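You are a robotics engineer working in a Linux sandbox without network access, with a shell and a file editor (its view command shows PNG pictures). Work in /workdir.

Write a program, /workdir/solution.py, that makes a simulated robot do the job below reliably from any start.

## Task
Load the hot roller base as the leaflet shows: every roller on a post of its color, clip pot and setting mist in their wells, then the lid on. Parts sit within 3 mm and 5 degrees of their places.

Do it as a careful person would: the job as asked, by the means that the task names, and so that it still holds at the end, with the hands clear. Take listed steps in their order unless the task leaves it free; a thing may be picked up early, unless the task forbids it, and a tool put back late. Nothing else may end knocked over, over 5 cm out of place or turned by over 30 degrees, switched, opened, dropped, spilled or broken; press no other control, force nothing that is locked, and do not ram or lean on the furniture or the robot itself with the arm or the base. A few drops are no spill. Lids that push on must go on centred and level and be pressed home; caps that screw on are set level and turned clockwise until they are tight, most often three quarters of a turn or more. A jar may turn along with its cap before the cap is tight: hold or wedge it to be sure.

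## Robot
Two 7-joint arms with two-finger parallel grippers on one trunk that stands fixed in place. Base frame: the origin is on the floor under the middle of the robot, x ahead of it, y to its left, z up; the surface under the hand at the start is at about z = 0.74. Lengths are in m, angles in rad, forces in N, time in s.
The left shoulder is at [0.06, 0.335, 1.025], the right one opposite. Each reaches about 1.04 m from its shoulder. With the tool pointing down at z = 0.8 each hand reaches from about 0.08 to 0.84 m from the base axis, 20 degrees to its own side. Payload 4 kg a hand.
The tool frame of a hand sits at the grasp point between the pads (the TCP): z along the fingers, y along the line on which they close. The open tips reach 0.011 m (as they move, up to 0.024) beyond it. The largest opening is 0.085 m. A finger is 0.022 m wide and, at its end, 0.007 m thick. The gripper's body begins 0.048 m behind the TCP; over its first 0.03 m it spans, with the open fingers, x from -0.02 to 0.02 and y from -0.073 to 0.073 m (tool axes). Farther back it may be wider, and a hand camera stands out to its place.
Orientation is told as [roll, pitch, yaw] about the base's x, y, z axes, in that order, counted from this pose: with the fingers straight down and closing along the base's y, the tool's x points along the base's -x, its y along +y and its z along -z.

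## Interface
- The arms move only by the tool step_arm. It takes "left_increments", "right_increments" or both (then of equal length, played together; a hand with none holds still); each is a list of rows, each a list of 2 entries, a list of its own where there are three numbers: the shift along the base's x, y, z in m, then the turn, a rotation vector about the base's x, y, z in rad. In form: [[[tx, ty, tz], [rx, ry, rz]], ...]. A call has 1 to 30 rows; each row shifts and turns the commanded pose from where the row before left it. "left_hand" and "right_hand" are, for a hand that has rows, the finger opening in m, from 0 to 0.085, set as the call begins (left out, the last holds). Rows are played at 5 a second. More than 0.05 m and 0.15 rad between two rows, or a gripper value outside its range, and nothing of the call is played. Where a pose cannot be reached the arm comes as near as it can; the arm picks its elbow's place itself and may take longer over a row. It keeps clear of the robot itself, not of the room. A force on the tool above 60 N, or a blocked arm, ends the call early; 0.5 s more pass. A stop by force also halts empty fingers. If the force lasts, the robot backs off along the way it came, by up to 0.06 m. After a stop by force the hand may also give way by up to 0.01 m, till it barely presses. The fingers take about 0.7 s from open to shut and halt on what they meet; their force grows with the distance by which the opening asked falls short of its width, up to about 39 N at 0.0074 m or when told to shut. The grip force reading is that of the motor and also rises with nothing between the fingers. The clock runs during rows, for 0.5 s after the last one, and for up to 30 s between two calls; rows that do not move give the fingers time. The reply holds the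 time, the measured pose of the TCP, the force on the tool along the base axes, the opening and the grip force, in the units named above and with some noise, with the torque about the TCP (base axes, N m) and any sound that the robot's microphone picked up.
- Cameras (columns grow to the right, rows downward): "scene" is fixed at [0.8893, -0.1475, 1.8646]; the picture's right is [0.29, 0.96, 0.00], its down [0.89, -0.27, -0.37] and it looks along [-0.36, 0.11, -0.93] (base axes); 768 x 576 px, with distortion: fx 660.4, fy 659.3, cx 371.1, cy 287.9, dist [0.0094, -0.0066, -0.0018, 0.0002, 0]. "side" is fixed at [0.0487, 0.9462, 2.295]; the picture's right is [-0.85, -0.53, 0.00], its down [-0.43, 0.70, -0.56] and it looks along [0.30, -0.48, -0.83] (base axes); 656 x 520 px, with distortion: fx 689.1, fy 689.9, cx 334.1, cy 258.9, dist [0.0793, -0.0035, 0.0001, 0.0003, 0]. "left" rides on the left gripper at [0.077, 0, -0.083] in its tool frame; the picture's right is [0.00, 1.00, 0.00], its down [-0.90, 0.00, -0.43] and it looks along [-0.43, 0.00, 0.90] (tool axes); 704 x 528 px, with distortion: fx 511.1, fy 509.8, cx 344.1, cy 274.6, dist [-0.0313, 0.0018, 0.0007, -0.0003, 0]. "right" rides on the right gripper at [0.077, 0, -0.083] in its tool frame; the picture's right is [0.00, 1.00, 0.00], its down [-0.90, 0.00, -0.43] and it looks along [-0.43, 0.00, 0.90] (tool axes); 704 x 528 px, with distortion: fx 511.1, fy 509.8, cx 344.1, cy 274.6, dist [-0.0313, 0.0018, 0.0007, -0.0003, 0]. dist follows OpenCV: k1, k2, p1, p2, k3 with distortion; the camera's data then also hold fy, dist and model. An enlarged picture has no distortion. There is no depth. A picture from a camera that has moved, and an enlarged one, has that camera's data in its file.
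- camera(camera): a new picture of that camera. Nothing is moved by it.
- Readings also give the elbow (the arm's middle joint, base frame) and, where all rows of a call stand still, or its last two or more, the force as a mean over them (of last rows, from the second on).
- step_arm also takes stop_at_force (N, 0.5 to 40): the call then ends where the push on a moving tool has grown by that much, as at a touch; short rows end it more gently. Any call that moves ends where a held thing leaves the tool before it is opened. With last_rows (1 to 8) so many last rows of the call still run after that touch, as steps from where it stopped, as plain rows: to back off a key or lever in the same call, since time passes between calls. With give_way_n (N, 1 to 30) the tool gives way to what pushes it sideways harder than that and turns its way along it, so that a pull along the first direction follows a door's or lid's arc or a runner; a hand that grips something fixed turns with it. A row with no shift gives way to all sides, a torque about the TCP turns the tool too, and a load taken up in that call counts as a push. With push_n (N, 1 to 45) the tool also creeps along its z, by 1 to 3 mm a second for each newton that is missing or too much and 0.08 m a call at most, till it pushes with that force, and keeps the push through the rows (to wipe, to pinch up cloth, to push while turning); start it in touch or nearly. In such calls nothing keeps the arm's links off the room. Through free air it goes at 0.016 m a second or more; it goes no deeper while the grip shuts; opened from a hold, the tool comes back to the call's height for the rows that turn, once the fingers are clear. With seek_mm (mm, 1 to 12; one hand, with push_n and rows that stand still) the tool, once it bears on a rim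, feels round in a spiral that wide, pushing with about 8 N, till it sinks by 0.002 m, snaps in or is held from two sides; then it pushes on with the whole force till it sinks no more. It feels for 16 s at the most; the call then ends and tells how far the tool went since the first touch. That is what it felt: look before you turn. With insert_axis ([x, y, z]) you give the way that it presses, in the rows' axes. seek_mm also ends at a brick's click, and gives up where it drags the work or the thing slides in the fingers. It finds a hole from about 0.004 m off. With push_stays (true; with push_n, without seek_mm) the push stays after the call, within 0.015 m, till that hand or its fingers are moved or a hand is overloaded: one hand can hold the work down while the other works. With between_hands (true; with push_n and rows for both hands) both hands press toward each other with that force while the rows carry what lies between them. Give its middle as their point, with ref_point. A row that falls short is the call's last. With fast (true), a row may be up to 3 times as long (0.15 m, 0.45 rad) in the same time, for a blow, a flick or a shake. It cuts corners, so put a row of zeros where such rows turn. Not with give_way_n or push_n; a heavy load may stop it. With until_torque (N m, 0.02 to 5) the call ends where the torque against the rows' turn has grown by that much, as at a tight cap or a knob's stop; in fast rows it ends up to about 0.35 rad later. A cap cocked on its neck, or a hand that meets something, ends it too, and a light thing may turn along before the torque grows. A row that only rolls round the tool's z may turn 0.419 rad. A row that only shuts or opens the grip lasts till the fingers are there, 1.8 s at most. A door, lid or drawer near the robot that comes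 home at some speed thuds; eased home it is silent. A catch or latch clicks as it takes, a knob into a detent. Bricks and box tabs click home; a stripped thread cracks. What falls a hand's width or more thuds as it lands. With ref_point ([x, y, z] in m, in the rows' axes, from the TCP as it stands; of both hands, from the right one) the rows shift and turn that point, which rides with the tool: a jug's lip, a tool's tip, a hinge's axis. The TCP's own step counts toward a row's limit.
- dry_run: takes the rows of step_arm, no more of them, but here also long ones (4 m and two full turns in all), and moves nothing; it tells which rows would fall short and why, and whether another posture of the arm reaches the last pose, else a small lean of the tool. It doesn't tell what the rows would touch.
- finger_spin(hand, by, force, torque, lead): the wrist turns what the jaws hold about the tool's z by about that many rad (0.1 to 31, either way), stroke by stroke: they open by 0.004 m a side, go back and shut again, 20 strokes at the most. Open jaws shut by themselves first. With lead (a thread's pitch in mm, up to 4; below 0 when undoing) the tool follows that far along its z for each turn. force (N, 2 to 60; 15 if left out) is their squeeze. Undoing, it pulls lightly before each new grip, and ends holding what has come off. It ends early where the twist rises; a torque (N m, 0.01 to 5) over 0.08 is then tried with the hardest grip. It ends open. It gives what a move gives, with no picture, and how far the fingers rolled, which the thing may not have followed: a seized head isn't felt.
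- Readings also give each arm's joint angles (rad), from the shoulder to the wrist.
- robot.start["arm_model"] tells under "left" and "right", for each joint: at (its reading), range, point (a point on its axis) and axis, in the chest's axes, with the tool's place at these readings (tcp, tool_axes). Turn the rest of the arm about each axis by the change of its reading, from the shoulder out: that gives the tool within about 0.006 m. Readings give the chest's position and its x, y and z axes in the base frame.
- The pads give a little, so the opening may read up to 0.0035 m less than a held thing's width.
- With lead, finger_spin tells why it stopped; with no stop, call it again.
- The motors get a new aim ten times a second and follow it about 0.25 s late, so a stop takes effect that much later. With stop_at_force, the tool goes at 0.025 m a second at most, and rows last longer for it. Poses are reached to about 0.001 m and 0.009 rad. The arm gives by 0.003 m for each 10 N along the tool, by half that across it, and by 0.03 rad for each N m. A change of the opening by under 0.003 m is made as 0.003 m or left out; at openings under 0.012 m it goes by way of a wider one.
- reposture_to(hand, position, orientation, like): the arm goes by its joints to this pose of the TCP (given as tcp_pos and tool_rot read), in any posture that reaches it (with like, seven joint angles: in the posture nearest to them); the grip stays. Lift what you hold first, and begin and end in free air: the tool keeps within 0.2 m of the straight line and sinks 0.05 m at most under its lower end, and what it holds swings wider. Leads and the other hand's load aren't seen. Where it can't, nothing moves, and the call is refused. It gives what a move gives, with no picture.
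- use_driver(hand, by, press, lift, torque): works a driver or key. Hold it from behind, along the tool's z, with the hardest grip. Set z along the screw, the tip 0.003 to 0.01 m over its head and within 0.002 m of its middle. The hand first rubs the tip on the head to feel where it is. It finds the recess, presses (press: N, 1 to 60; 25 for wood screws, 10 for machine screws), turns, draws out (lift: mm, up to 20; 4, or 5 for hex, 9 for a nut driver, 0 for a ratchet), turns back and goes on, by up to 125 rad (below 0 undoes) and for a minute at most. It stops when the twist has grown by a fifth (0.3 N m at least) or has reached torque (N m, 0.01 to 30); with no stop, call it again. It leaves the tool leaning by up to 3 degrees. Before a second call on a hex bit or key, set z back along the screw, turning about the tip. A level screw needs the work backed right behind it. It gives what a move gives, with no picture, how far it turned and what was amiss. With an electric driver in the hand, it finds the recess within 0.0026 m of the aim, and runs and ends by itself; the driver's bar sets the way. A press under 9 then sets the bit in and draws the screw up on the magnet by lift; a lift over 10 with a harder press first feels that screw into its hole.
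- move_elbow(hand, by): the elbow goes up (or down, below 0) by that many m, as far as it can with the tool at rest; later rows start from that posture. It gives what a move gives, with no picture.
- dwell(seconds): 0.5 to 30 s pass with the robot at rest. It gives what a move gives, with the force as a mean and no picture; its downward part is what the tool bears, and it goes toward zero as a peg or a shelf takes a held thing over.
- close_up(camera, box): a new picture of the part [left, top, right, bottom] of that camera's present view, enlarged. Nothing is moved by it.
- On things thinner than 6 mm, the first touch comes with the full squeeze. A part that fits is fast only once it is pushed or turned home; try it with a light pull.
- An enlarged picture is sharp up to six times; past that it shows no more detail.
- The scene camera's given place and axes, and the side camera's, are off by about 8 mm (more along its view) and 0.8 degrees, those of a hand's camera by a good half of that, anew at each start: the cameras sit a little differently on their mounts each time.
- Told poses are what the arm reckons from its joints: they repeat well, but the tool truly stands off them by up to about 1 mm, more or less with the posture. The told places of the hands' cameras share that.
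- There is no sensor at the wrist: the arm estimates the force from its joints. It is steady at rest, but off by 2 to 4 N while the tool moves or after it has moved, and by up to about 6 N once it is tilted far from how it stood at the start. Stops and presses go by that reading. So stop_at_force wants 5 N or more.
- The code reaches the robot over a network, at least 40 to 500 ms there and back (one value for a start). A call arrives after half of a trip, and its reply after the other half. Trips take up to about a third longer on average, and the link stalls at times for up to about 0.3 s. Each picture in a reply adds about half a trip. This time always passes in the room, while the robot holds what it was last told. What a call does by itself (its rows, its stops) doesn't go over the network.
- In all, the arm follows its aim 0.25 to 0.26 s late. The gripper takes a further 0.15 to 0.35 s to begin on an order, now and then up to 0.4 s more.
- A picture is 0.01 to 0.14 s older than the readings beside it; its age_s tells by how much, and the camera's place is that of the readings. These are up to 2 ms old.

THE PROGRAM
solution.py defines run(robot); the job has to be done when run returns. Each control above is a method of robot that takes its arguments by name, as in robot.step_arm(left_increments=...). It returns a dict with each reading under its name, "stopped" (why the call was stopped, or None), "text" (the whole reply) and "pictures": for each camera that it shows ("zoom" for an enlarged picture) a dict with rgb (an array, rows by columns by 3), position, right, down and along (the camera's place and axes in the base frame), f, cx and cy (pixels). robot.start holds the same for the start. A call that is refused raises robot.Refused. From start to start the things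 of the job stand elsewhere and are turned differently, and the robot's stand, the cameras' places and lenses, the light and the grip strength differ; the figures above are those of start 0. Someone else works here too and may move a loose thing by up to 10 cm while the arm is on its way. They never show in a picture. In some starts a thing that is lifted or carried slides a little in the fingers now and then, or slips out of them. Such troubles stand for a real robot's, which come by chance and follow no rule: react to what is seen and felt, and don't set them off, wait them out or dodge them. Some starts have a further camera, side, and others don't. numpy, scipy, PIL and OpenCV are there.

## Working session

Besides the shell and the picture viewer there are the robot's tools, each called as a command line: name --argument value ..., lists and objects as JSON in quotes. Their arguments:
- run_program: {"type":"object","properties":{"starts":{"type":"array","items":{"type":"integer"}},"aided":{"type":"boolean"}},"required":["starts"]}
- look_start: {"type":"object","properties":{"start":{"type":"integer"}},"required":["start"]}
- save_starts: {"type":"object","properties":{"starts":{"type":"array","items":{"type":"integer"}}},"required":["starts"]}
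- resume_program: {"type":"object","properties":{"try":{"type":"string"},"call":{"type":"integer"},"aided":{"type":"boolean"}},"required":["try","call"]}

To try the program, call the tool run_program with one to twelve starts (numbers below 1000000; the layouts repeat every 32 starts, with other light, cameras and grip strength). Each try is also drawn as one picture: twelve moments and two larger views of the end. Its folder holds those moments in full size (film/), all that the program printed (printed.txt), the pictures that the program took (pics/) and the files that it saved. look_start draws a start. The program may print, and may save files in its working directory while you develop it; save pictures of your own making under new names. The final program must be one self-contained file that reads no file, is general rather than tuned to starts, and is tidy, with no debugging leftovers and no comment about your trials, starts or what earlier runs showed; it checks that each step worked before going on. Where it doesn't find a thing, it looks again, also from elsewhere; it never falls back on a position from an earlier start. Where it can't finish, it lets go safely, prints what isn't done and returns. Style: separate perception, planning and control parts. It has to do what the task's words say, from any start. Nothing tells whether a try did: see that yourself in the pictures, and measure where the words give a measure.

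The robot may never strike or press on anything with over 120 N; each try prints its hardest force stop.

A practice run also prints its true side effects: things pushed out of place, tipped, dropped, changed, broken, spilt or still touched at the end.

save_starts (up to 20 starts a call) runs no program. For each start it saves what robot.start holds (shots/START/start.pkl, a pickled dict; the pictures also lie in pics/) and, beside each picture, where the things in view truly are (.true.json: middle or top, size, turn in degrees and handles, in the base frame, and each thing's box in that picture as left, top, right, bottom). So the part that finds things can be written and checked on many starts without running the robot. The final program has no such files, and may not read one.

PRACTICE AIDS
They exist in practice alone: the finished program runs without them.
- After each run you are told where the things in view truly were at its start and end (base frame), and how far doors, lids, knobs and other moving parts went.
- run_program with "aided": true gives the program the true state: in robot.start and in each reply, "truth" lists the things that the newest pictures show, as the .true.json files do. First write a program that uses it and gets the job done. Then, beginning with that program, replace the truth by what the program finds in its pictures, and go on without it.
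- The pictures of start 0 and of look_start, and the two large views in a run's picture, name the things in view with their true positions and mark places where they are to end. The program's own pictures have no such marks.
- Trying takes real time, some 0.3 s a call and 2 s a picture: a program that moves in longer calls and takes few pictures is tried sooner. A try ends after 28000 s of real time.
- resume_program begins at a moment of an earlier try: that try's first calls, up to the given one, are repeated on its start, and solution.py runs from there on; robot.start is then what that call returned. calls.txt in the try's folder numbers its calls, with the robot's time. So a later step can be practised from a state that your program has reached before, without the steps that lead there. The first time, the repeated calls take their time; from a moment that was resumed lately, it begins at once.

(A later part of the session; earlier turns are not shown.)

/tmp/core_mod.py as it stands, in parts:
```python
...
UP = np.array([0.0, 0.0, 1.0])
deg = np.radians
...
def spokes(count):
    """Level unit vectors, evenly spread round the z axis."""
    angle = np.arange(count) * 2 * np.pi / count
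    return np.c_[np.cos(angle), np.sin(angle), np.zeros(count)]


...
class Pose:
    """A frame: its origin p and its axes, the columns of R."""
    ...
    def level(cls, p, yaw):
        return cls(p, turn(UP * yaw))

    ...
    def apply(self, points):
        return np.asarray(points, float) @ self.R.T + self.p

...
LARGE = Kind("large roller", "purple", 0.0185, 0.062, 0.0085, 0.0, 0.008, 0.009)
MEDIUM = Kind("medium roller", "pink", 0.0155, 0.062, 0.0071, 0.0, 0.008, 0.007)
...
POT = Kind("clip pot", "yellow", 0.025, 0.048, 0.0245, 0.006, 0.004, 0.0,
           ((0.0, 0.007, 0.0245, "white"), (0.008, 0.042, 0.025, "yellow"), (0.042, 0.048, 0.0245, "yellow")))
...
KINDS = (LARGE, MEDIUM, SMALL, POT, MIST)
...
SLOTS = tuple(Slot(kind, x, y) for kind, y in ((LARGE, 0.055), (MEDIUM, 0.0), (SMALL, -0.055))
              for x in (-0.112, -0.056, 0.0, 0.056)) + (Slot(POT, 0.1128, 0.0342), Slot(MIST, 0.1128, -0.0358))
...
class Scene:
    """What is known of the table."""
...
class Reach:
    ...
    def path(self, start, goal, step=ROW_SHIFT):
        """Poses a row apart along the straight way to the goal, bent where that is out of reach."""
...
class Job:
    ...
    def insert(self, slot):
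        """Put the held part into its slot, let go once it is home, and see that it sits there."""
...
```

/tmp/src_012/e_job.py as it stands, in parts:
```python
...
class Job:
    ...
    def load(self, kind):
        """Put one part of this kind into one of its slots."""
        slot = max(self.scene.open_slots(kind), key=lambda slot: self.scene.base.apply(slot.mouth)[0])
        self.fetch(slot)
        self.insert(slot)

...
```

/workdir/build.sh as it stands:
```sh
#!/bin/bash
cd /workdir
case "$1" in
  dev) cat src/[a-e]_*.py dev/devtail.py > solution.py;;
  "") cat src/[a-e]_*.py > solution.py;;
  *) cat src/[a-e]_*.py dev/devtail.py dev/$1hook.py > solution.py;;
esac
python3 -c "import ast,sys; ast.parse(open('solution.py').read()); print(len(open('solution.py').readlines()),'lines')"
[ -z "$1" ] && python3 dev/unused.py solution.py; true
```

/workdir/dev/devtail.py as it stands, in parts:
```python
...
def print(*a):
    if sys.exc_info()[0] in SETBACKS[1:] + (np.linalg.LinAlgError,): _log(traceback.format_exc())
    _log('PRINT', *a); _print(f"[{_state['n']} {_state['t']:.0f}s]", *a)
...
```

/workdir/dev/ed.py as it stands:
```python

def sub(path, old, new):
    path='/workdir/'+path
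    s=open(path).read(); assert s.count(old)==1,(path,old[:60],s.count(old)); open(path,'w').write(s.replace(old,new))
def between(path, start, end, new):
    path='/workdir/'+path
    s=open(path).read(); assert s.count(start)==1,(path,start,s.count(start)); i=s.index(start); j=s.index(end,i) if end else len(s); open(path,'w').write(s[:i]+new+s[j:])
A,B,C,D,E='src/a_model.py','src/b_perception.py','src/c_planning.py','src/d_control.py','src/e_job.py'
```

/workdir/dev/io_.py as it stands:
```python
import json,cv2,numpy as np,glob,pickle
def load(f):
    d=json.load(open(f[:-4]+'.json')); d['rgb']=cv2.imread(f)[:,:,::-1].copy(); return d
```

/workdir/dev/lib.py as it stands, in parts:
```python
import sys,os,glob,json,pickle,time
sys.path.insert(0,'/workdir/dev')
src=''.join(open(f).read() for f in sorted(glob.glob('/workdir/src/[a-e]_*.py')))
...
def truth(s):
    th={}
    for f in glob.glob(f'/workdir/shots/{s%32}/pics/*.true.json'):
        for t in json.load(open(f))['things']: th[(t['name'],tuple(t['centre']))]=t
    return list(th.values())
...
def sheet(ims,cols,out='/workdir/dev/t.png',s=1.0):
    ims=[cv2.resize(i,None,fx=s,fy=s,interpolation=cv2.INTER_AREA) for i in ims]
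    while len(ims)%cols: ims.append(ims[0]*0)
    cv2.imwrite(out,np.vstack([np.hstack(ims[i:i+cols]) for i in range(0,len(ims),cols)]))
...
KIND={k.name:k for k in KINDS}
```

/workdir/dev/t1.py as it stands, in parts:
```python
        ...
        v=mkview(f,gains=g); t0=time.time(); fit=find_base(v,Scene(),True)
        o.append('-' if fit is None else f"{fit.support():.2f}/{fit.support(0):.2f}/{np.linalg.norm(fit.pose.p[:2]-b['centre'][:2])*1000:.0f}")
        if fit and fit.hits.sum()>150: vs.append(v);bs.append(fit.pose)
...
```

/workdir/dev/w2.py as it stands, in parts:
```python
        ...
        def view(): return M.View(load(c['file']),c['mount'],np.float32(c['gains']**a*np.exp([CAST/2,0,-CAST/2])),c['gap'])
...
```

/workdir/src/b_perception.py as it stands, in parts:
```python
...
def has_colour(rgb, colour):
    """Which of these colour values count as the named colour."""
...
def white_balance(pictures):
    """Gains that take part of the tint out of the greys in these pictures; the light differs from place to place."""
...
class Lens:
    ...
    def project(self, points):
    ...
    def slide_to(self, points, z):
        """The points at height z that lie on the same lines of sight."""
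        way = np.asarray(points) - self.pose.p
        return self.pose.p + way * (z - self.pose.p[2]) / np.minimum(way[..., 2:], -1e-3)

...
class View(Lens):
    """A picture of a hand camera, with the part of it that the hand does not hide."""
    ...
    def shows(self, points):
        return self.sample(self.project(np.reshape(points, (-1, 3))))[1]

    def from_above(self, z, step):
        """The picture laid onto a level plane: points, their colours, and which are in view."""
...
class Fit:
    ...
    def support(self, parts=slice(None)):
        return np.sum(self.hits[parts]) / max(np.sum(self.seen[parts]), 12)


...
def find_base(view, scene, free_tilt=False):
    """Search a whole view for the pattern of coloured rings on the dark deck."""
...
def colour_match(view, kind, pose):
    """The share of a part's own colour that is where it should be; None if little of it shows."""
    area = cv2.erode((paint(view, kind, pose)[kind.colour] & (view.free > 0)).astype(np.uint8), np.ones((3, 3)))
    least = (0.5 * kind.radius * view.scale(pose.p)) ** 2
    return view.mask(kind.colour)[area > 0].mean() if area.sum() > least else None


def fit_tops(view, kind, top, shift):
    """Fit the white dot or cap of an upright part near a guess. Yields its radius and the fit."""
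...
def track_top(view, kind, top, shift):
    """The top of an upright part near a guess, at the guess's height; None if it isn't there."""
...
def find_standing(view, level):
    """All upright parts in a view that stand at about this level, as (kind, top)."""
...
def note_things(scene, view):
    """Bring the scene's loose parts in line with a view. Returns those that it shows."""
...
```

```bash
cd /workdir && cat > dev/w4.py <<'EOF'
import sys; sys.path.insert(0,'/workdir/dev')
from lib import *
ims=[]
for s in [int(a) for a in sys.argv[1:]]:
    row=[]
    for side in ('left','right'):
        f=f'/workdir/shots/{s}/pics/000_{side}.png'; pic=load(f); g=white_balance([pic]); v=View(pic,np.zeros(6),g,0.085)
        T=json.load(open(f[:-4]+'.true.json'))['things']; F=find_standing(v,0.742); miss=[]; n=0
        for t in T:
            k=KIND.get(t['name'].replace('hot ',''))
            if not k: continue
            top=np.array(t['centre'])+UP*k.height/2
            if not v.shows(top+1.8*k.radius*spokes(8)).all(): continue
            n+=1
            if not any(kk is k and np.linalg.norm((p-top)[:2])<0.015 for kk,p in F): miss.append(k.name.split()[0])
        b=[t for t in T if 'base' in t['name']]; bs=''
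        if b and v.shows(Pose.level([*b[0]['centre'][:2],0.786],deg(b[0]['yaw'])).apply([sl.mouth for sl in SLOTS])).mean()>0.7:
            fit=find_base(v,Scene(),True); bs='base '+('NONE' if fit is None else f'{fit.support():.2f}')
        row.append(f'{side[0]} {g.round(2)} {n-len(miss)}/{n} {miss or ""} {bs}')
        if side=='left': ims.append(pic['rgb'][:,:,::-1].copy()); cv2.putText(ims[-1],str(s),(5,50),0,2,(0,255,255),4)
    print(s,' | '.join(row))
sheet(ims,5,s=0.33)
EOF
python3 dev/w4.py $(seq 128 143) 160 161 162 163
```

```text
128 l [0.99 1.01 1.  ] 11/12 ['medium']  | r [0.96 1.02 1.02] 0/0  base 0.99
129 l [1. 1. 1.] 7/7   | r [0.96 1.01 1.04] 0/0  base 0.99
130 l [1.   1.01 1.  ] 11/12 ['medium']  | r [0.95 1.   1.05] 0/0  base 1.00
131 l [0.99 1.01 1.  ] 13/13   | r [0.96 1.01 1.04] 0/0  
132 l [0.98 1.01 1.01] 12/12   | r [0.99 1.01 1.  ] 0/0  base 0.96
133 l [1.01 1.   0.99] 13/13   | r [0.97 1.   1.03] 0/0  base 0.99
134 l [0.98 1.   1.02] 7/7   | r [0.95 1.   1.06] 0/0  base 0.99
135 l [0.97 1.01 1.03] 14/14   | r [0.97 1.   1.02] 0/0  base 0.96
136 l [0.97 1.02 1.02] 11/11   | r [0.98 1.02 1.01] 0/0  
137 l [0.98 1.   1.02] 11/11   | r [0.94 1.   1.07] 0/0  base 0.96
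138 l [0.98 1.02 1.  ] 14/14   | r [0.96 1.02 1.02] 0/0  base 1.00
139 l [0.98 1.02 1.  ] 9/9   | r [0.96 1.02 1.02] 0/0  base 0.99
140 l [1.   1.01 0.99] 9/11 ['medium', 'medium']  | r [0.99 1.   1.01] 0/0  base 0.99
141 l [0.96 1.01 1.03] 9/9   | r [0.94 1.01 1.05] 0/0  base 0.97
142 l [0.98 1.   1.02] 13/14 ['clip']  | r [0.98 1.   1.02] 0/0  base 1.00
143 l [0.98 1.   1.02] 10/11 ['small']  | r [0.96 1.   1.05] 0/0  base 0.98
160 l [0.98 1.   1.02] 13/13   | r [0.96 1.   1.05] 0/0  base 0.98
161 l [0.97 1.01 1.02] 9/10 ['clip']  | r [0.94 1.02 1.05] 0/0  base 0.99
162 l [0.99 1.01 1.  ] 12/12   | r [0.95 1.   1.05] 0/0  base 0.99
163 l [1.01 1.01 0.98] 12/12   | r [0.97 1.01 1.02] 0/0  base 0.97
```

View /workdir/dev/t.png

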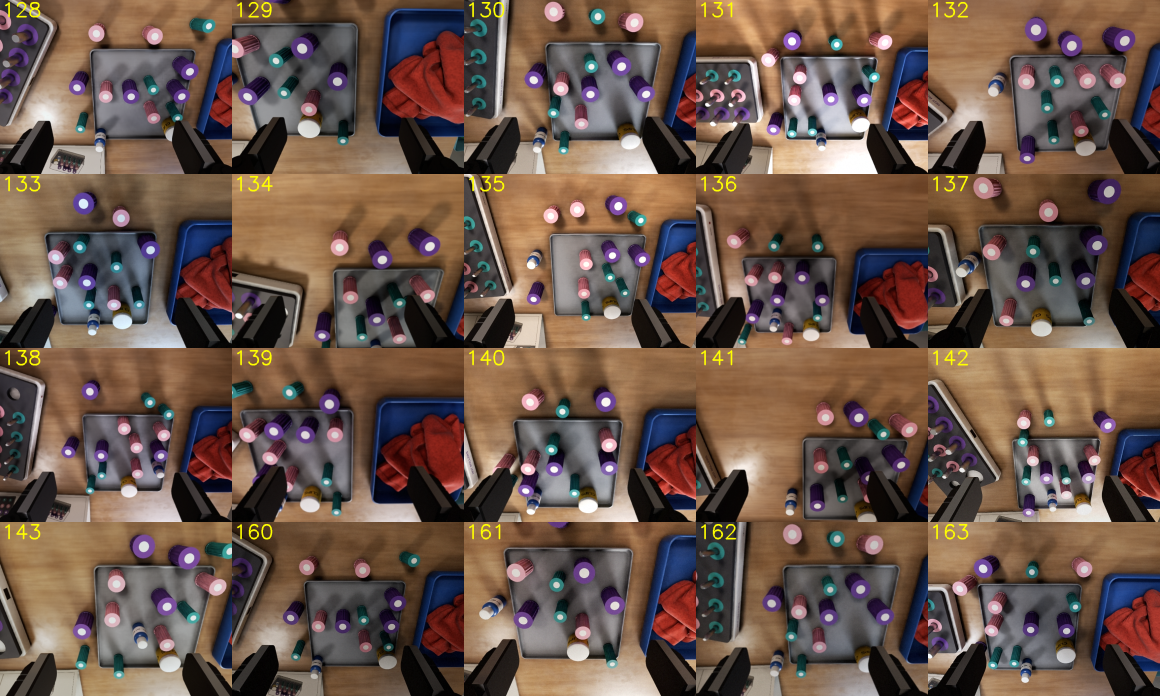

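```bash
cd /workdir && cat > /tmp/q.py <<'EOF'
import sys; sys.path.insert(0,'/workdir/dev')
from lib import *
ims=[]
for s in (128,130,140,142,143,161):
    f=f'/workdir/shots/{s}/pics/000_left.png'; pic=load(f); v=View(pic,np.zeros(6),white_balance([pic]),0.085)
    F=find_standing(v,0.742)
    for t in json.load(open(f[:-4]+'.true.json'))['things']:
        k=KIND.get(t['name'].replace('hot ',''))
        if not k: continue
        top=np.array(t['centre'])+UP*k.height/2
        if not v.shows(top+1.8*k.radius*spokes(8)).all() or any(kk is k and np.linalg.norm((p-top)[:2])<0.015 for kk,p in F): continue
        u=v.project(top).astype(int); im=cv2.copyMakeBorder(pic['rgb'][:,:,::-1],60,60,60,60,0)[u[1]:u[1]+120,u[0]:u[0]+120]; ims.append(im)
        print(s,k.name,'tilt',t['tilt'],[(round(m,4),f.hits.tolist(),f.seen.tolist(),colour_match(v,k,f.pose)) for m,f in fit_tops(v,k,top,0.004)])
sheet(ims,7,s=1.5)
EOF
python3 /tmp/q.py
```

```text
128 medium roller tilt 0 [(0.0071, [48, 27], [48.0, 27.0], np.float64(0.9994797086368367)), (0.0155, [13], [48.0], np.float64(0.9994767137624281))]
130 medium roller tilt 0 [(0.0071, [48, 25], [48.0, 25.0], np.float64(1.0)), (0.0155, [14], [48.0], np.float64(0.7773186409550046))]
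140 medium roller tilt 0 [(0.0071, [48, 25], [48.0, 25.0], np.float64(1.0)), (0.0155, [17], [48.0], np.float64(0.6412593206296603))]
140 medium roller tilt 0 [(0.0071, [48, 18], [48.0, 24.0], np.float64(1.0)), (0.0155, [11], [48.0], np.float64(0.7619814740233588))]
142 clip pot tilt 0 [(0.0245, [39], [64.0], np.float64(0.8585496866606983))]
143 small roller tilt 0 [(0.0057, [0, 13], [48.0, 25.0], np.float64(0.7731481481481481))]
161 clip pot tilt 0 [(0.0245, [39], [64.0], np.float64(0.2739450770261219))]
```

View /workdir/dev/t.png

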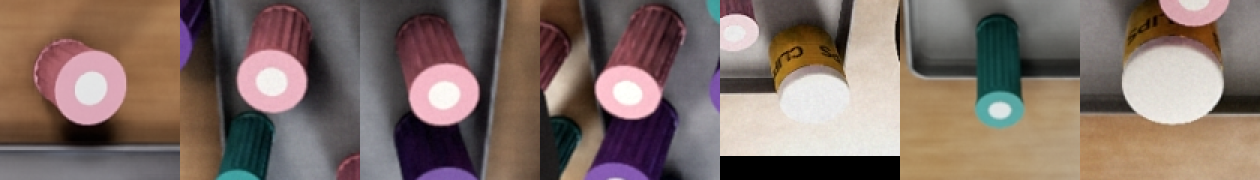

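```bash
cd /workdir && cat > /tmp/q.py <<'EOF'
import sys; sys.path.insert(0,'/workdir/dev')
from lib import *
import core_mod as M
_t=M.track_top
for s in (128,130,140):
    f=f'/workdir/shots/{s}/pics/000_left.png'; pic=load(f); v=View(pic,np.zeros(6),white_balance([pic]),0.085)
    log=[]
    def tt(view,kind,top,shift):
        r=_t(view,kind,top,shift); log.append((kind,top,r)); return r
    M.track_top=tt
    F=find_standing(v,0.742)
    for t in json.load(open(f[:-4]+'.true.json'))['things']:
        k=KIND.get(t['name'].replace('hot ',''))
        if k is not MEDIUM: continue
        top=np.array(t['centre'])+UP*k.height/2
        if any(kk is k and np.linalg.norm((p-top)[:2])<0.015 for kk,p in F): continue
        print(s,top,[(kk.name,((g-top)*1000).round(),None if r is None else ((r-top)*1000).round()) for kk,g,r in log if np.linalg.norm((g-top)[:2])<0.025], sum(kk is MEDIUM for kk,_,_ in log))
EOF
python3 /tmp/q.py
```

```text
128 [0.455 0.327 0.802] [] 23
130 [0.574 0.175 0.806] [('small roller', array([22.,  5., -2.]), None)] 13
140 [0.65  0.21  0.802] [('medium roller', array([-12., -10.,   2.]), None), ('medium roller', array([ -9., -22.,   2.]), None)] 18
140 [0.577 0.452 0.806] [] 18
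140 [0.637 0.278 0.806] [] 18
```

```bash
cd /workdir && cat > /tmp/q.py <<'EOF'
import sys; sys.path.insert(0,'/workdir/dev')
from lib import *
for s,top in ((128,[0.455,0.327,0.802]),(130,[0.574,0.175,0.806]),(140,[0.65,0.21,0.802]),(140,[0.577,0.452,0.806]),(140,[0.637,0.278,0.806])):
    f=f'/workdir/shots/{s}/pics/000_left.png'; pic=load(f); view=View(pic,np.zeros(6),white_balance([pic]),0.085)
    level=0.742; step, plane = 0.001, level + LARGE.height
    points, rgb, free = view.from_above(plane, step); whiteness = rgb.min(-1); kind,mark=MEDIUM,MEDIUM.mark
    radius = mark / step; half = int(radius + 7)
    distance = np.hypot(*np.mgrid[-half:half + 1, -half:half + 1])
    inside = (distance < radius - 1) & (distance > 0.5 * radius - 1); outside = (distance > radius + 1) & (distance < radius + 5)
    response = cv2.filter2D(whiteness, -1, np.float32(inside / inside.sum() - outside / outside.sum()))
    white = cv2.filter2D(np.float32(has_colour(rgb, "white") & free), -1, np.float32(inside / inside.sum()))
    near = cv2.blur(np.float32(has_colour(rgb, kind.colour) & free), (4 * half, 4 * half))
    peaks = ((response == cv2.dilate(response, np.ones((half, half)))) & (white > 0.6) & (response > 6) & (near > 0.01))
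    sc=(np.minimum(response, 40) * (near + 0.02))[peaks]; o=np.argsort(-sc); d=np.linalg.norm(points[peaks][o][:,:2]-top[:2],axis=1)
    print(s,len(o),[(i,round(d[i]*1000),response[peaks][o][i].round(),near[peaks][o][i].round(2)) for i in np.flatnonzero(d<0.02)])
    print('    top12',[(int(response[peaks][i]),round(float(near[peaks][i]),2)) for i in o[:12]])
EOF
python3 /tmp/q.py
```

```text
128 61 []
    top12 [(63, 0.41), (52, 0.36), (41, 0.33), (70, 0.27), (62, 0.26), (25, 0.42), (38, 0.24), (59, 0.23), (23, 0.37), (67, 0.21), (26, 0.31), (24, 0.34)]
130 26 []
    top12 [(54, 0.38), (57, 0.31), (54, 0.25), (23, 0.37), (22, 0.37), (29, 0.23), (25, 0.25), (36, 0.15), (29, 0.15), (26, 0.12), (17, 0.11), (146, 0.03)]
140 35 [(np.int64(9), 16, np.float32(51.0), np.float32(0.13))]
    top12 [(61, 0.32), (29, 0.33), (30, 0.26), (35, 0.21), (37, 0.18), (29, 0.23), (16, 0.39), (45, 0.15), (44, 0.14), (50, 0.13), (141, 0.11), (31, 0.14)]
140 35 []
    top12 [(61, 0.32), (29, 0.33), (30, 0.26), (35, 0.21), (37, 0.18), (29, 0.23), (16, 0.39), (45, 0.15), (44, 0.14), (50, 0.13), (141, 0.11), (31, 0.14)]
140 35 []
    top12 [(61, 0.32), (29, 0.33), (30, 0.26), (35, 0.21), (37, 0.18), (29, 0.23), (16, 0.39), (45, 0.15), (44, 0.14), (50, 0.13), (141, 0.11), (31, 0.14)]
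```

```bash
cd /workdir && cat >> /tmp/q.py <<'EOF'
    c=np.unravel_index(np.linalg.norm(points[...,:2]-top[:2],axis=-1).argmin(),response.shape); sl=np.s_[c[0]-30:c[0]+30,c[1]-30:c[1]+30]
    pk=(response == cv2.dilate(response, np.ones((half, half))))[sl]
    print('    ',[(tuple(int(a)-30 for a in i),int(response[sl][tuple(i)]),round(float(white[sl][tuple(i)]),2)) for i in np.argwhere(pk) if np.hypot(*(i-30))<20])
    globals().setdefault('ims',[]).extend([np.uint8(np.clip(rgb[sl][:,:,::-1],0,255)),cv2.cvtColor(np.uint8(np.clip(response[sl]*2+100,0,255)),cv2.COLOR_GRAY2BGR)])
sheet(ims,10,s=2)
EOF
python3 /tmp/q.py | grep -v top12
```

```text
128 61 []
     [((-1, 8), 64, 0.51)]
130 26 []
     [((-9, 0), 55, 0.5), ((9, -6), 60, 0.42)]
140 35 [(np.int64(9), 16, np.float32(51.0), np.float32(0.13))]
     [((-19, -1), 54, 0.5), ((-10, -12), 50, 0.91), ((9, 13), 4, 0.0), ((10, -17), 9, 0.03)]
140 35 []
     [((-6, 12), 71, 0.34), ((-5, -6), 50, 0.35)]
140 35 []
     [((2, 11), 72, 0.41)]
```

View /workdir/dev/t.png

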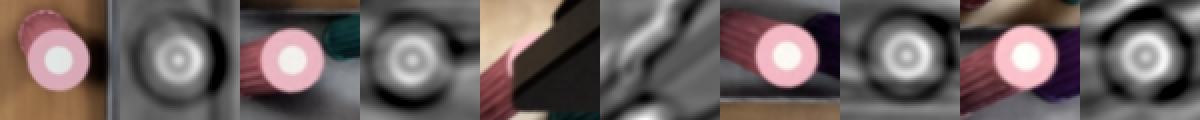

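```bash
cd /workdir && cat > /tmp/e5.py <<'EOF'
import sys; sys.path.insert(0,'dev')
from ed import *
between(B, 'def find_standing(view, level):', 'def note_things(', '''def white_discs(rgb, free, radius, framed):
    """How far a white disc of this many pixels stands out, at the middle of each such disc; 0 elsewhere.

    A framed disc has to stand out on every side, any other on average.
    """
    half = int(radius + 7)
    y, x = np.mgrid[-half:half + 1, -half:half + 1]
    distance = np.hypot(x, y)
    inside = (distance < radius - 1) & (distance > 0.5 * radius - 1)
    outside = (distance > radius + 1) & (distance < radius + 5)
    sides = [outside & (way > 0) for way in (x, -x, y, -y)] if framed else [outside]

    def mean(image, area):
        return cv2.filter2D(np.float32(image), -1, np.float32(area / area.sum()))

    whiteness = rgb.min(-1)
    lead = mean(whiteness, inside) - np.max([mean(whiteness, side) for side in sides], 0)
    is_white = mean(has_colour(rgb, "white") & free, inside) > 0.6
    return lead * (is_white & (lead == cv2.dilate(lead, np.ones((half, half)))))


def find_standing(view, level):
    """All upright parts in a view that stand at about this level, as (kind, top)."""
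    step, plane = 0.001, level + LARGE.height
    points, rgb, free = view.from_above(plane, step)
    found = []
    for kind, mark in [(kind, kind.mark) for kind in KINDS] + [(MEDIUM, MEDIUM.radius)]:
        radius = mark / step * (view.pose.p[2] - plane) / max(view.pose.p[2] - level - kind.height, 0.02)
        is_dot = not kind.cap and mark < kind.radius
        lead = white_discs(rgb, free, radius, is_dot)
        near = cv2.blur(np.float32(has_colour(rgb, kind.colour) & free), (4 * int(radius + 7),) * 2)
        peaks = (lead > (5 if is_dot else 30)) & ((near > 0.01) | (kind is POT))
        for index in np.argsort(-(np.minimum(lead, 40) * (near + 0.02))[peaks])[:12]:
            guess = view.slide_to(points[peaks][index], level + kind.height)
            if any(np.linalg.norm((guess - top)[:2]) < 0.015 for _, top in found):
                continue
            top = track_top(view, kind, guess, 0.003)
            if top is not None:
                found.append((kind, top))
    return found


''')
EOF
python3 /tmp/e5.py && ./build.sh && export OMP_NUM_THREADS=1 OPENBLAS_NUM_THREADS=1 && python3 dev/w4.py $(seq 128 143) 160 161 162 163 | grep "\['" | cut -c1-70; python3 dev/w2.py new 0.6 0 2;  python3 dev/w2.py new 0.6 -0.14 2
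```

```text
2374 lines
142 l [0.98 1.   1.02] 13/14 ['clip']  | r [0.98 1.   1.02] 0/0  base 
143 l [0.98 1.   1.02] 10/11 ['small']  | r [0.96 1.   1.05] 0/0  base
161 l [0.97 1.01 1.02] 9/10 ['clip']  | r [0.94 1.02 1.05] 0/0  base 0
['new', '0.6', '0', '2'] {'clip': 92, 'clutter': 14128, 'clutter_near': 2, 'held': 525, 'held_hits': 28787, 'large': 159, 'medium': 222, 'other': 14, 'setting': 90, 'small': 289}
['new', '0.6', '-0.14', '2'] {'clip': 92, 'clutter': 12913, 'clutter_near': 3, 'held': 525, 'held_hits': 28732, 'large': 158, 'medium': 211, 'other': 16, 'setting': 90, 'small': 289}
```

```bash
cd /workdir && ./build.sh dev && rm -rf /tmp/src_019 && cp -r src /tmp/src_019
```

```text
2483 lines
```

run_program --starts '[111,99,130,131,140,142,143,161]' --aided true

```text
start 111: the program ran to its end; ended at 625 s after 400 calls; force stops 0; side effects: none; picture: runs/020_start111/film.png
truly, at the start (base frame, m): hot roller base middle [0.557, -0.141, 0.787], turned 6.0 degrees; large hot roller middle [0.558, 0.282, 0.775], turned 82.0 degrees; large hot roller middle [0.452, 0.231, 0.771], turned 45.0 degrees; large hot roller middle [0.616, 0.115, 0.771], turned 87.0 degrees; large hot roller middle [0.47, 0.31, 0.771], turned -94.0 degrees; medium hot roller middle [0.647, 0.294, 0.775], turned -90.0 degrees; medium hot roller middle [0.514, 0.186, 0.775], turned -60.0 degrees; medium hot roller middle [0.52, 0.37, 0.775], turned -51.0 degrees; medium hot roller middle [0.587, 0.178, 0.775], turned -90.0 degrees; small hot roller middle [0.458, 0.377, 0.771], turned -152.0 degrees; small hot roller middle [0.731, 0.193, 0.775], turned 46.0 degrees; small hot roller middle [0.582, 0.337, 0.775], turned -58.0 degrees; small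 hot roller middle [0.706, 0.105, 0.771], turned 121.0 degrees; clip pot middle [0.713, 0.315, 0.768], turned -90.0 degrees; setting mist middle [0.639, 0.24, 0.78], turned -157.0 degrees; roller set lid middle [0.539, -0.438, 0.794], turned -151.0 degrees
truly, at the end (base frame, m): hot roller base middle [0.557, -0.141, 0.787], turned 6.0 degrees; large hot roller middle [0.552, -0.087, 0.817], turned 68.0 degrees; large hot roller middle [0.44, -0.099, 0.817], turned -1.0 degrees; large hot roller middle [0.607, -0.082, 0.817], turned 71.0 degrees; large hot roller middle [0.496, -0.093, 0.817], turned -144.0 degrees; medium hot roller middle [0.502, -0.148, 0.817], turned -74.0 degrees; medium hot roller middle [0.612, -0.136, 0.817], turned -102.0 degrees; medium hot roller middle [0.446, -0.153, 0.817], turned -102.0 degrees; medium hot roller middle [0.557, -0.142, 0.817], turned -117.0 degrees; small hot roller middle [0.451, -0.208, 0.817], turned 113.0 degrees; small hot roller middle [0.619, -0.191, 0.817], turned 10.0 degrees; small hot roller middle [0.507, -0.202, 0.817], turned -108.0 degrees; small hot roller middle [0.563, -0.197, 0.817], turned 94.0 degrees; clip pot middle [0.667, -0.096, 0.798], turned -94.0 degrees; setting mist middle [0.674, -0.165, 0.81], turned -162.0 degrees; roller set lid middle [0.558, -0.142, 0.828], turned -174.0 degrees
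[400 625s] The base is loaded and the lid is on.
calls 400 sim 625 cpu 28

start 99: the program ran to its end; ended at 586 s after 417 calls; force stops 0; side effects: none; picture: runs/020_start99/film.png
truly, at the start (base frame, m): hot roller base middle [0.585, 0.12, 0.787], turned -90.0 degrees; large hot roller middle [0.446, 0.378, 0.771], turned 172.0 degrees; large hot roller middle [0.584, 0.469, 0.775], turned 93.0 degrees; large hot roller middle [0.682, 0.317, 0.771], turned -163.0 degrees; large hot roller middle [0.587, 0.552, 0.775], turned -90.0 degrees; medium hot roller middle [0.487, 0.323, 0.771], turned -2.0 degrees; medium hot roller middle [0.528, 0.393, 0.775], turned 167.0 degrees; medium hot roller middle [0.447, 0.578, 0.771], turned 147.0 degrees; medium hot roller middle [0.587, 0.378, 0.775], turned -90.0 degrees; small hot roller middle [0.452, 0.474, 0.771], turned -139.0 degrees; small hot roller middle [0.686, 0.424, 0.775], turned 84.0 degrees; small hot roller middle [0.526, 0.567, 0.775], turned 120.0 degrees; small hot roller middle [0.692, 0.368, 0.775], turned 8.0 degrees; clip pot middle [0.673, 0.559, 0.768], turned -172.0 degrees; setting mist middle [0.734, 0.451, 0.78], turned -173.0 degrees; roller set lid middle [0.572, -0.228, 0.794], turned 91.0 degrees
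truly, at the end (base frame, m): hot roller base middle [0.585, 0.12, 0.787], turned -90.0 degrees; large hot roller middle [0.641, 0.176, 0.817], turned 150.0 degrees; large hot roller middle [0.641, 0.12, 0.817], turned 22.0 degrees; large hot roller middle [0.641, 0.232, 0.817], turned -162.0 degrees; large hot roller middle [0.64, 0.065, 0.817], turned -138.0 degrees; medium hot roller middle [0.585, 0.232, 0.817], turned -2.0 degrees; medium hot roller middle [0.585, 0.176, 0.817], turned 156.0 degrees; medium hot roller middle [0.585, 0.064, 0.817], turned 87.0 degrees; medium hot roller middle [0.586, 0.119, 0.817], turned -132.0 degrees; small hot roller middle [0.53, 0.233, 0.817], turned 172.0 degrees; small hot roller middle [0.531, 0.176, 0.817], turned 57.0 degrees; small hot roller middle [0.531, 0.064, 0.817], turned 64.0 degrees; small hot roller middle [0.53, 0.12, 0.817], turned -35.0 degrees; clip pot middle [0.619, 0.006, 0.798], turned -126.0 degrees; setting mist middle [0.549, 0.006, 0.81], turned 93.0 degrees; roller set lid middle [0.585, 0.119, 0.828], turned 90.0 degrees
[323 434s] the clip pot: it slipped out of the fingers; trying again
[417 586s] The base is loaded and the lid is on.
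calls 417 sim 586 cpu 27

start 130: the program ran to its end; ended at 561 s after 403 calls; force stops 0; side effects: none; picture: runs/020_start130/film.png
truly, at the start (base frame, m): hot roller base middle [0.498, -0.042, 0.787], turned 166.0 degrees; large hot roller middle [0.587, 0.236, 0.775], turned -90.0 degrees; large hot roller middle [0.527, 0.294, 0.775], turned -90.0 degrees; large hot roller middle [0.556, 0.121, 0.771], turned -2.0 degrees; large hot roller middle [0.587, 0.352, 0.775], turned -90.0 degrees; medium hot roller middle [0.662, 0.218, 0.775], turned -62.0 degrees; medium hot roller middle [0.431, 0.169, 0.771], turned 156.0 degrees; medium hot roller middle [0.448, 0.309, 0.771], turned -120.0 degrees; medium hot roller middle [0.574, 0.175, 0.775], turned -177.0 degrees; small hot roller middle [0.527, 0.236, 0.775], turned -90.0 degrees; small hot roller middle [0.633, 0.156, 0.775], turned 70.0 degrees; small hot roller middle [0.438, 0.244, 0.771], turned -41.0 degrees; small hot roller middle [0.744, 0.174, 0.775], turned -128.0 degrees; clip pot middle [0.731, 0.343, 0.768], turned 21.0 degrees; setting mist middle [0.735, 0.11, 0.776], turned -9.0 degrees; roller set lid middle [0.621, -0.397, 0.794], turned -78.0 degrees
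truly, at the end (base frame, m): hot roller base middle [0.498, -0.042, 0.787], turned 166.0 degrees; large hot roller middle [0.54, -0.109, 0.817], turned -87.0 degrees; large hot roller middle [0.485, -0.096, 0.817], turned -96.0 degrees; large hot roller middle [0.431, -0.082, 0.817], turned 18.0 degrees; large hot roller middle [0.594, -0.123, 0.817], turned -133.0 degrees; medium hot roller middle [0.607, -0.07, 0.817], turned -107.0 degrees; medium hot roller middle [0.444, -0.028, 0.817], turned 87.0 degrees; medium hot roller middle [0.498, -0.042, 0.817], turned 143.0 degrees; medium hot roller middle [0.553, -0.056, 0.817], turned 137.0 degrees; small hot roller middle [0.511, 0.012, 0.817], turned -108.0 degrees; small hot roller middle [0.566, -0.002, 0.817], turned 34.0 degrees; small hot roller middle [0.457, 0.025, 0.817], turned -91.0 degrees; small hot roller middle [0.62, -0.016, 0.817], turned -128.0 degrees; clip pot middle [0.38, -0.048, 0.798], turned -19.0 degrees; setting mist middle [0.397, 0.02, 0.81], turned -34.0 degrees; roller set lid middle [0.499, -0.042, 0.828], turned -14.0 degrees
[403 561s] The base is loaded and the lid is on.
calls 403 sim 561 cpu 29

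start 131: the program ran to its end; ended at 803 s after 429 calls; force stops 0; side effects: none; picture: runs/020_start131/film.png
truly, at the start (base frame, m): hot roller base middle [0.585, 0.12, 0.787], turned -90.0 degrees; large hot roller middle [0.446, 0.378, 0.771], turned 172.0 degrees; large hot roller middle [0.584, 0.469, 0.775], turned 93.0 degrees; large hot roller middle [0.682, 0.317, 0.771], turned -163.0 degrees; large hot roller middle [0.587, 0.552, 0.775], turned -90.0 degrees; medium hot roller middle [0.487, 0.323, 0.771], turned -2.0 degrees; medium hot roller middle [0.528, 0.393, 0.775], turned 167.0 degrees; medium hot roller middle [0.447, 0.578, 0.771], turned 147.0 degrees; medium hot roller middle [0.587, 0.378, 0.775], turned -90.0 degrees; small hot roller middle [0.452, 0.474, 0.771], turned -139.0 degrees; small hot roller middle [0.686, 0.424, 0.775], turned 84.0 degrees; small hot roller middle [0.526, 0.567, 0.775], turned 120.0 degrees; small hot roller middle [0.692, 0.368, 0.775], turned 8.0 degrees; clip pot middle [0.673, 0.559, 0.768], turned -172.0 degrees; setting mist middle [0.734, 0.451, 0.78], turned -173.0 degrees; roller set lid middle [0.572, -0.228, 0.794], turned 91.0 degrees
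truly, at the end (base frame, m): hot roller base middle [0.585, 0.12, 0.787], turned -90.0 degrees; large hot roller middle [0.641, 0.119, 0.817], turned 151.0 degrees; large hot roller middle [0.64, 0.176, 0.817], turned 8.0 degrees; large hot roller middle [0.64, 0.063, 0.817], turned -156.0 degrees; large hot roller middle [0.64, 0.231, 0.817], turned -121.0 degrees; medium hot roller middle [0.584, 0.063, 0.817], turned 7.0 degrees; medium hot roller middle [0.584, 0.119, 0.817], turned 161.0 degrees; medium hot roller middle [0.585, 0.176, 0.817], turned 123.0 degrees; medium hot roller middle [0.585, 0.232, 0.817], turned -106.0 degrees; small hot roller middle [0.53, 0.12, 0.817], turned 138.0 degrees; small hot roller middle [0.53, 0.175, 0.817], turned 102.0 degrees; small hot roller middle [0.53, 0.231, 0.817], turned 82.0 degrees; small hot roller middle [0.529, 0.063, 0.817], turned -45.0 degrees; clip pot middle [0.619, 0.006, 0.798], turned -142.0 degrees; setting mist middle [0.549, 0.007, 0.81], turned 89.0 degrees; roller set lid middle [0.585, 0.119, 0.828], turned 90.0 degrees
[407 738s] the lid: it does not sit in its place; trying again
[429 803s] The base is loaded and the lid is on.
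calls 429 sim 803 cpu 30

start 140: the program ran to its end; ended at 617 s after 401 calls; force stops 0; side effects: none; picture: runs/020_start140/film.png
truly, at the start (base frame, m): hot roller base middle [0.565, 0.025, 0.787], turned 179.0 degrees; large hot roller middle [0.637, 0.336, 0.775], turned -90.0 degrees; large hot roller middle [0.634, 0.457, 0.775], turned 129.0 degrees; large hot roller middle [0.699, 0.265, 0.775], turned 9.0 degrees; large hot roller middle [0.489, 0.44, 0.771], turned -25.0 degrees; medium hot roller middle [0.65, 0.21, 0.771], turned -179.0 degrees; medium hot roller middle [0.489, 0.299, 0.771], turned -60.0 degrees; medium hot roller middle [0.577, 0.452, 0.775], turned -90.0 degrees; medium hot roller middle [0.637, 0.278, 0.775], turned -90.0 degrees; small hot roller middle [0.507, 0.359, 0.771], turned -65.0 degrees; small hot roller middle [0.706, 0.38, 0.775], turned -76.0 degrees; small hot roller middle [0.588, 0.333, 0.775], turned -44.0 degrees; small hot roller middle [0.713, 0.21, 0.771], turned 11.0 degrees; clip pot middle [0.763, 0.415, 0.768], turned -90.0 degrees; setting mist middle [0.757, 0.272, 0.78], turned -115.0 degrees; roller set lid middle [0.632, -0.284, 0.794], turned -90.0 degrees
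truly, at the end (base frame, m): hot roller base middle [0.565, 0.025, 0.787], turned 179.0 degrees; large hot roller middle [0.508, -0.029, 0.817], turned -174.0 degrees; large hot roller middle [0.675, -0.032, 0.817], turned 84.0 degrees; large hot roller middle [0.563, -0.03, 0.817], turned 11.0 degrees; large hot roller middle [0.62, -0.032, 0.817], turned -73.0 degrees; medium hot roller middle [0.564, 0.026, 0.817], turned 142.0 degrees; medium hot roller middle [0.508, 0.026, 0.817], turned -139.0 degrees; medium hot roller middle [0.62, 0.024, 0.817], turned -157.0 degrees; medium hot roller middle [0.677, 0.023, 0.817], turned -137.0 degrees; small hot roller middle [0.51, 0.082, 0.817], turned -122.0 degrees; small hot roller middle [0.678, 0.078, 0.817], turned -127.0 degrees; small hot roller middle [0.565, 0.08, 0.817], turned -91.0 degrees; small hot roller middle [0.622, 0.079, 0.817], turned -30.0 degrees; clip pot middle [0.45, -0.005, 0.798], turned -132.0 degrees; setting mist middle [0.452, 0.064, 0.81], turned -146.0 degrees; roller set lid middle [0.565, 0.026, 0.828], turned 179.0 degrees
[401 617s] The base is loaded and the lid is on.
calls 401 sim 617 cpu 27

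start 142: the program ran to its end; ended at 715 s after 398 calls; force stops 0; side effects: none; picture: runs/020_start142/film.png
truly, at the start (base frame, m): hot roller base middle [0.606, 0.002, 0.787], turned 23.0 degrees; large hot roller middle [0.687, 0.286, 0.775], turned -90.0 degrees; large hot roller middle [0.534, 0.432, 0.771], turned -51.0 degrees; large hot roller middle [0.818, 0.231, 0.775], turned -34.0 degrees; large hot roller middle [0.687, 0.402, 0.775], turned -90.0 degrees; medium hot roller middle [0.747, 0.344, 0.775], turned -90.0 degrees; medium hot roller middle [0.629, 0.25, 0.775], turned -152.0 degrees; medium hot roller middle [0.629, 0.411, 0.775], turned -1.0 degrees; medium hot roller middle [0.525, 0.231, 0.771], turned -4.0 degrees; small hot roller middle [0.576, 0.226, 0.771], turned 54.0 degrees; small hot roller middle [0.695, 0.341, 0.775], turned 136.0 degrees; small hot roller middle [0.523, 0.292, 0.771], turned 180.0 degrees; small hot roller middle [0.697, 0.229, 0.775], turned -77.0 degrees; clip pot middle [0.823, 0.407, 0.768], turned -150.0 degrees; setting mist middle [0.793, 0.305, 0.78], turned 2.0 degrees; roller set lid middle [0.72, -0.36, 0.794], turned -152.0 degrees
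truly, at the end (base frame, m): hot roller base middle [0.606, 0.002, 0.787], turned 23.0 degrees; large hot roller middle [0.482, 0.01, 0.817], turned -43.0 degrees; large hot roller middle [0.584, 0.052, 0.817], turned -77.0 degrees; large hot roller middle [0.533, 0.031, 0.817], turned -20.0 degrees; large hot roller middle [0.636, 0.075, 0.817], turned -123.0 degrees; medium hot roller middle [0.555, -0.019, 0.817], turned -117.0 degrees; medium hot roller middle [0.607, 0.002, 0.817], turned -170.0 degrees; medium hot roller middle [0.659, 0.023, 0.817], turned -52.0 degrees; medium hot roller middle [0.504, -0.042, 0.817], turned -38.0 degrees; small hot roller middle [0.577, -0.071, 0.817], turned 28.0 degrees; small hot roller middle [0.628, -0.049, 0.817], turned 101.0 degrees; small hot roller middle [0.524, -0.092, 0.817], turned 143.0 degrees; small hot roller middle [0.68, -0.027, 0.817], turned -98.0 degrees; clip pot middle [0.697, 0.077, 0.798], turned -142.0 degrees; setting mist middle [0.724, 0.013, 0.81], turned 13.0 degrees; roller set lid middle [0.604, 0.002, 0.828], turned -157.0 degrees
[398 715s] The base is loaded and the lid is on.
calls 398 sim 715 cpu 29

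start 143: the program ran to its end; ended at 685 s after 405 calls; force stops 0; side effects: none; picture: runs/020_start143/film.png
truly, at the start (base frame, m): hot roller base middle [0.557, -0.141, 0.787], turned 6.0 degrees; large hot roller middle [0.558, 0.282, 0.775], turned 82.0 degrees; large hot roller middle [0.452, 0.231, 0.771], turned 45.0 degrees; large hot roller middle [0.616, 0.115, 0.771], turned 87.0 degrees; large hot roller middle [0.47, 0.31, 0.771], turned -94.0 degrees; medium hot roller middle [0.647, 0.294, 0.775], turned -90.0 degrees; medium hot roller middle [0.514, 0.186, 0.775], turned -60.0 degrees; medium hot roller middle [0.52, 0.37, 0.775], turned -51.0 degrees; medium hot roller middle [0.587, 0.178, 0.775], turned -90.0 degrees; small hot roller middle [0.458, 0.377, 0.771], turned -152.0 degrees; small hot roller middle [0.731, 0.193, 0.775], turned 46.0 degrees; small hot roller middle [0.582, 0.337, 0.775], turned -58.0 degrees; small hot roller middle [0.706, 0.105, 0.771], turned 121.0 degrees; clip pot middle [0.713, 0.315, 0.768], turned -90.0 degrees; setting mist middle [0.639, 0.24, 0.78], turned -157.0 degrees; roller set lid middle [0.539, -0.438, 0.794], turned -151.0 degrees
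truly, at the end (base frame, m): hot roller base middle [0.557, -0.141, 0.787], turned 6.0 degrees; large hot roller middle [0.551, -0.087, 0.817], turned 72.0 degrees; large hot roller middle [0.44, -0.099, 0.817], turned 1.0 degrees; large hot roller middle [0.607, -0.081, 0.817], turned 71.0 degrees; large hot roller middle [0.496, -0.093, 0.817], turned -139.0 degrees; medium hot roller middle [0.501, -0.147, 0.817], turned -67.0 degrees; medium hot roller middle [0.557, -0.142, 0.817], turned -87.0 degrees; medium hot roller middle [0.446, -0.152, 0.817], turned -100.0 degrees; medium hot roller middle [0.613, -0.136, 0.817], turned -121.0 degrees; small hot roller middle [0.45, -0.207, 0.817], turned 113.0 degrees; small hot roller middle [0.619, -0.191, 0.817], turned 9.0 degrees; small hot roller middle [0.506, -0.202, 0.817], turned -108.0 degrees; small hot roller middle [0.562, -0.196, 0.817], turned 92.0 degrees; clip pot middle [0.665, -0.097, 0.798], turned -93.0 degrees; setting mist middle [0.673, -0.166, 0.81], turned -162.0 degrees; roller set lid middle [0.557, -0.141, 0.828], turned -175.0 degrees
[405 685s] The base is loaded and the lid is on.
calls 405 sim 685 cpu 27

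start 161: the program ran to its end; ended at 598 s after 402 calls; force stops 0; side effects: none; picture: runs/020_start161/film.png
truly, at the start (base frame, m): hot roller base middle [0.552, 0.051, 0.787], turned 159.0 degrees; large hot roller middle [0.439, 0.401, 0.771], turned 68.0 degrees; large hot roller middle [0.527, 0.444, 0.775], turned -90.0 degrees; large hot roller middle [0.619, 0.328, 0.775], turned 176.0 degrees; large hot roller middle [0.587, 0.502, 0.775], turned -90.0 degrees; medium hot roller middle [0.647, 0.444, 0.775], turned -90.0 degrees; medium hot roller middle [0.527, 0.328, 0.775], turned -90.0 degrees; medium hot roller middle [0.428, 0.537, 0.771], turned -3.0 degrees; medium hot roller middle [0.431, 0.321, 0.771], turned 32.0 degrees; small hot roller middle [0.422, 0.474, 0.771], turned 76.0 degrees; small hot roller middle [0.611, 0.4, 0.775], turned 159.0 degrees; small hot roller middle [0.548, 0.396, 0.775], turned -11.0 degrees; small hot roller middle [0.728, 0.511, 0.775], turned -18.0 degrees; clip pot middle [0.708, 0.435, 0.768], turned 171.0 degrees; setting mist middle [0.605, 0.258, 0.776], turned -115.0 degrees; roller set lid middle [0.559, -0.313, 0.794], turned -3.0 degrees
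truly, at the end (base frame, m): hot roller base middle [0.552, 0.051, 0.787], turned 159.0 degrees; large hot roller middle [0.48, 0.019, 0.817], turned -19.0 degrees; large hot roller middle [0.533, -0.001, 0.817], turned -104.0 degrees; large hot roller middle [0.585, -0.021, 0.817], turned 173.0 degrees; large hot roller middle [0.638, -0.04, 0.817], turned -141.0 degrees; medium hot roller middle [0.657, 0.011, 0.817], turned -174.0 degrees; medium hot roller middle [0.553, 0.051, 0.817], turned -159.0 degrees; medium hot roller middle [0.5, 0.071, 0.817], turned -122.0 degrees; medium hot roller middle [0.604, 0.031, 0.817], turned 11.0 degrees; small hot roller middle [0.625, 0.083, 0.817], turned -13.0 degrees; small hot roller middle [0.572, 0.102, 0.817], turned 93.0 degrees; small hot roller middle [0.52, 0.123, 0.817], turned -82.0 degrees; small hot roller middle [0.677, 0.063, 0.817], turned -97.0 degrees; clip pot middle [0.434, 0.06, 0.798], turned 126.0 degrees; setting mist middle [0.46, 0.126, 0.81], turned -135.0 degrees; roller set lid middle [0.552, 0.052, 0.828], turned -21.0 degrees
[402 598s] The base is loaded and the lid is on.
calls 402 sim 598 cpu 30
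```

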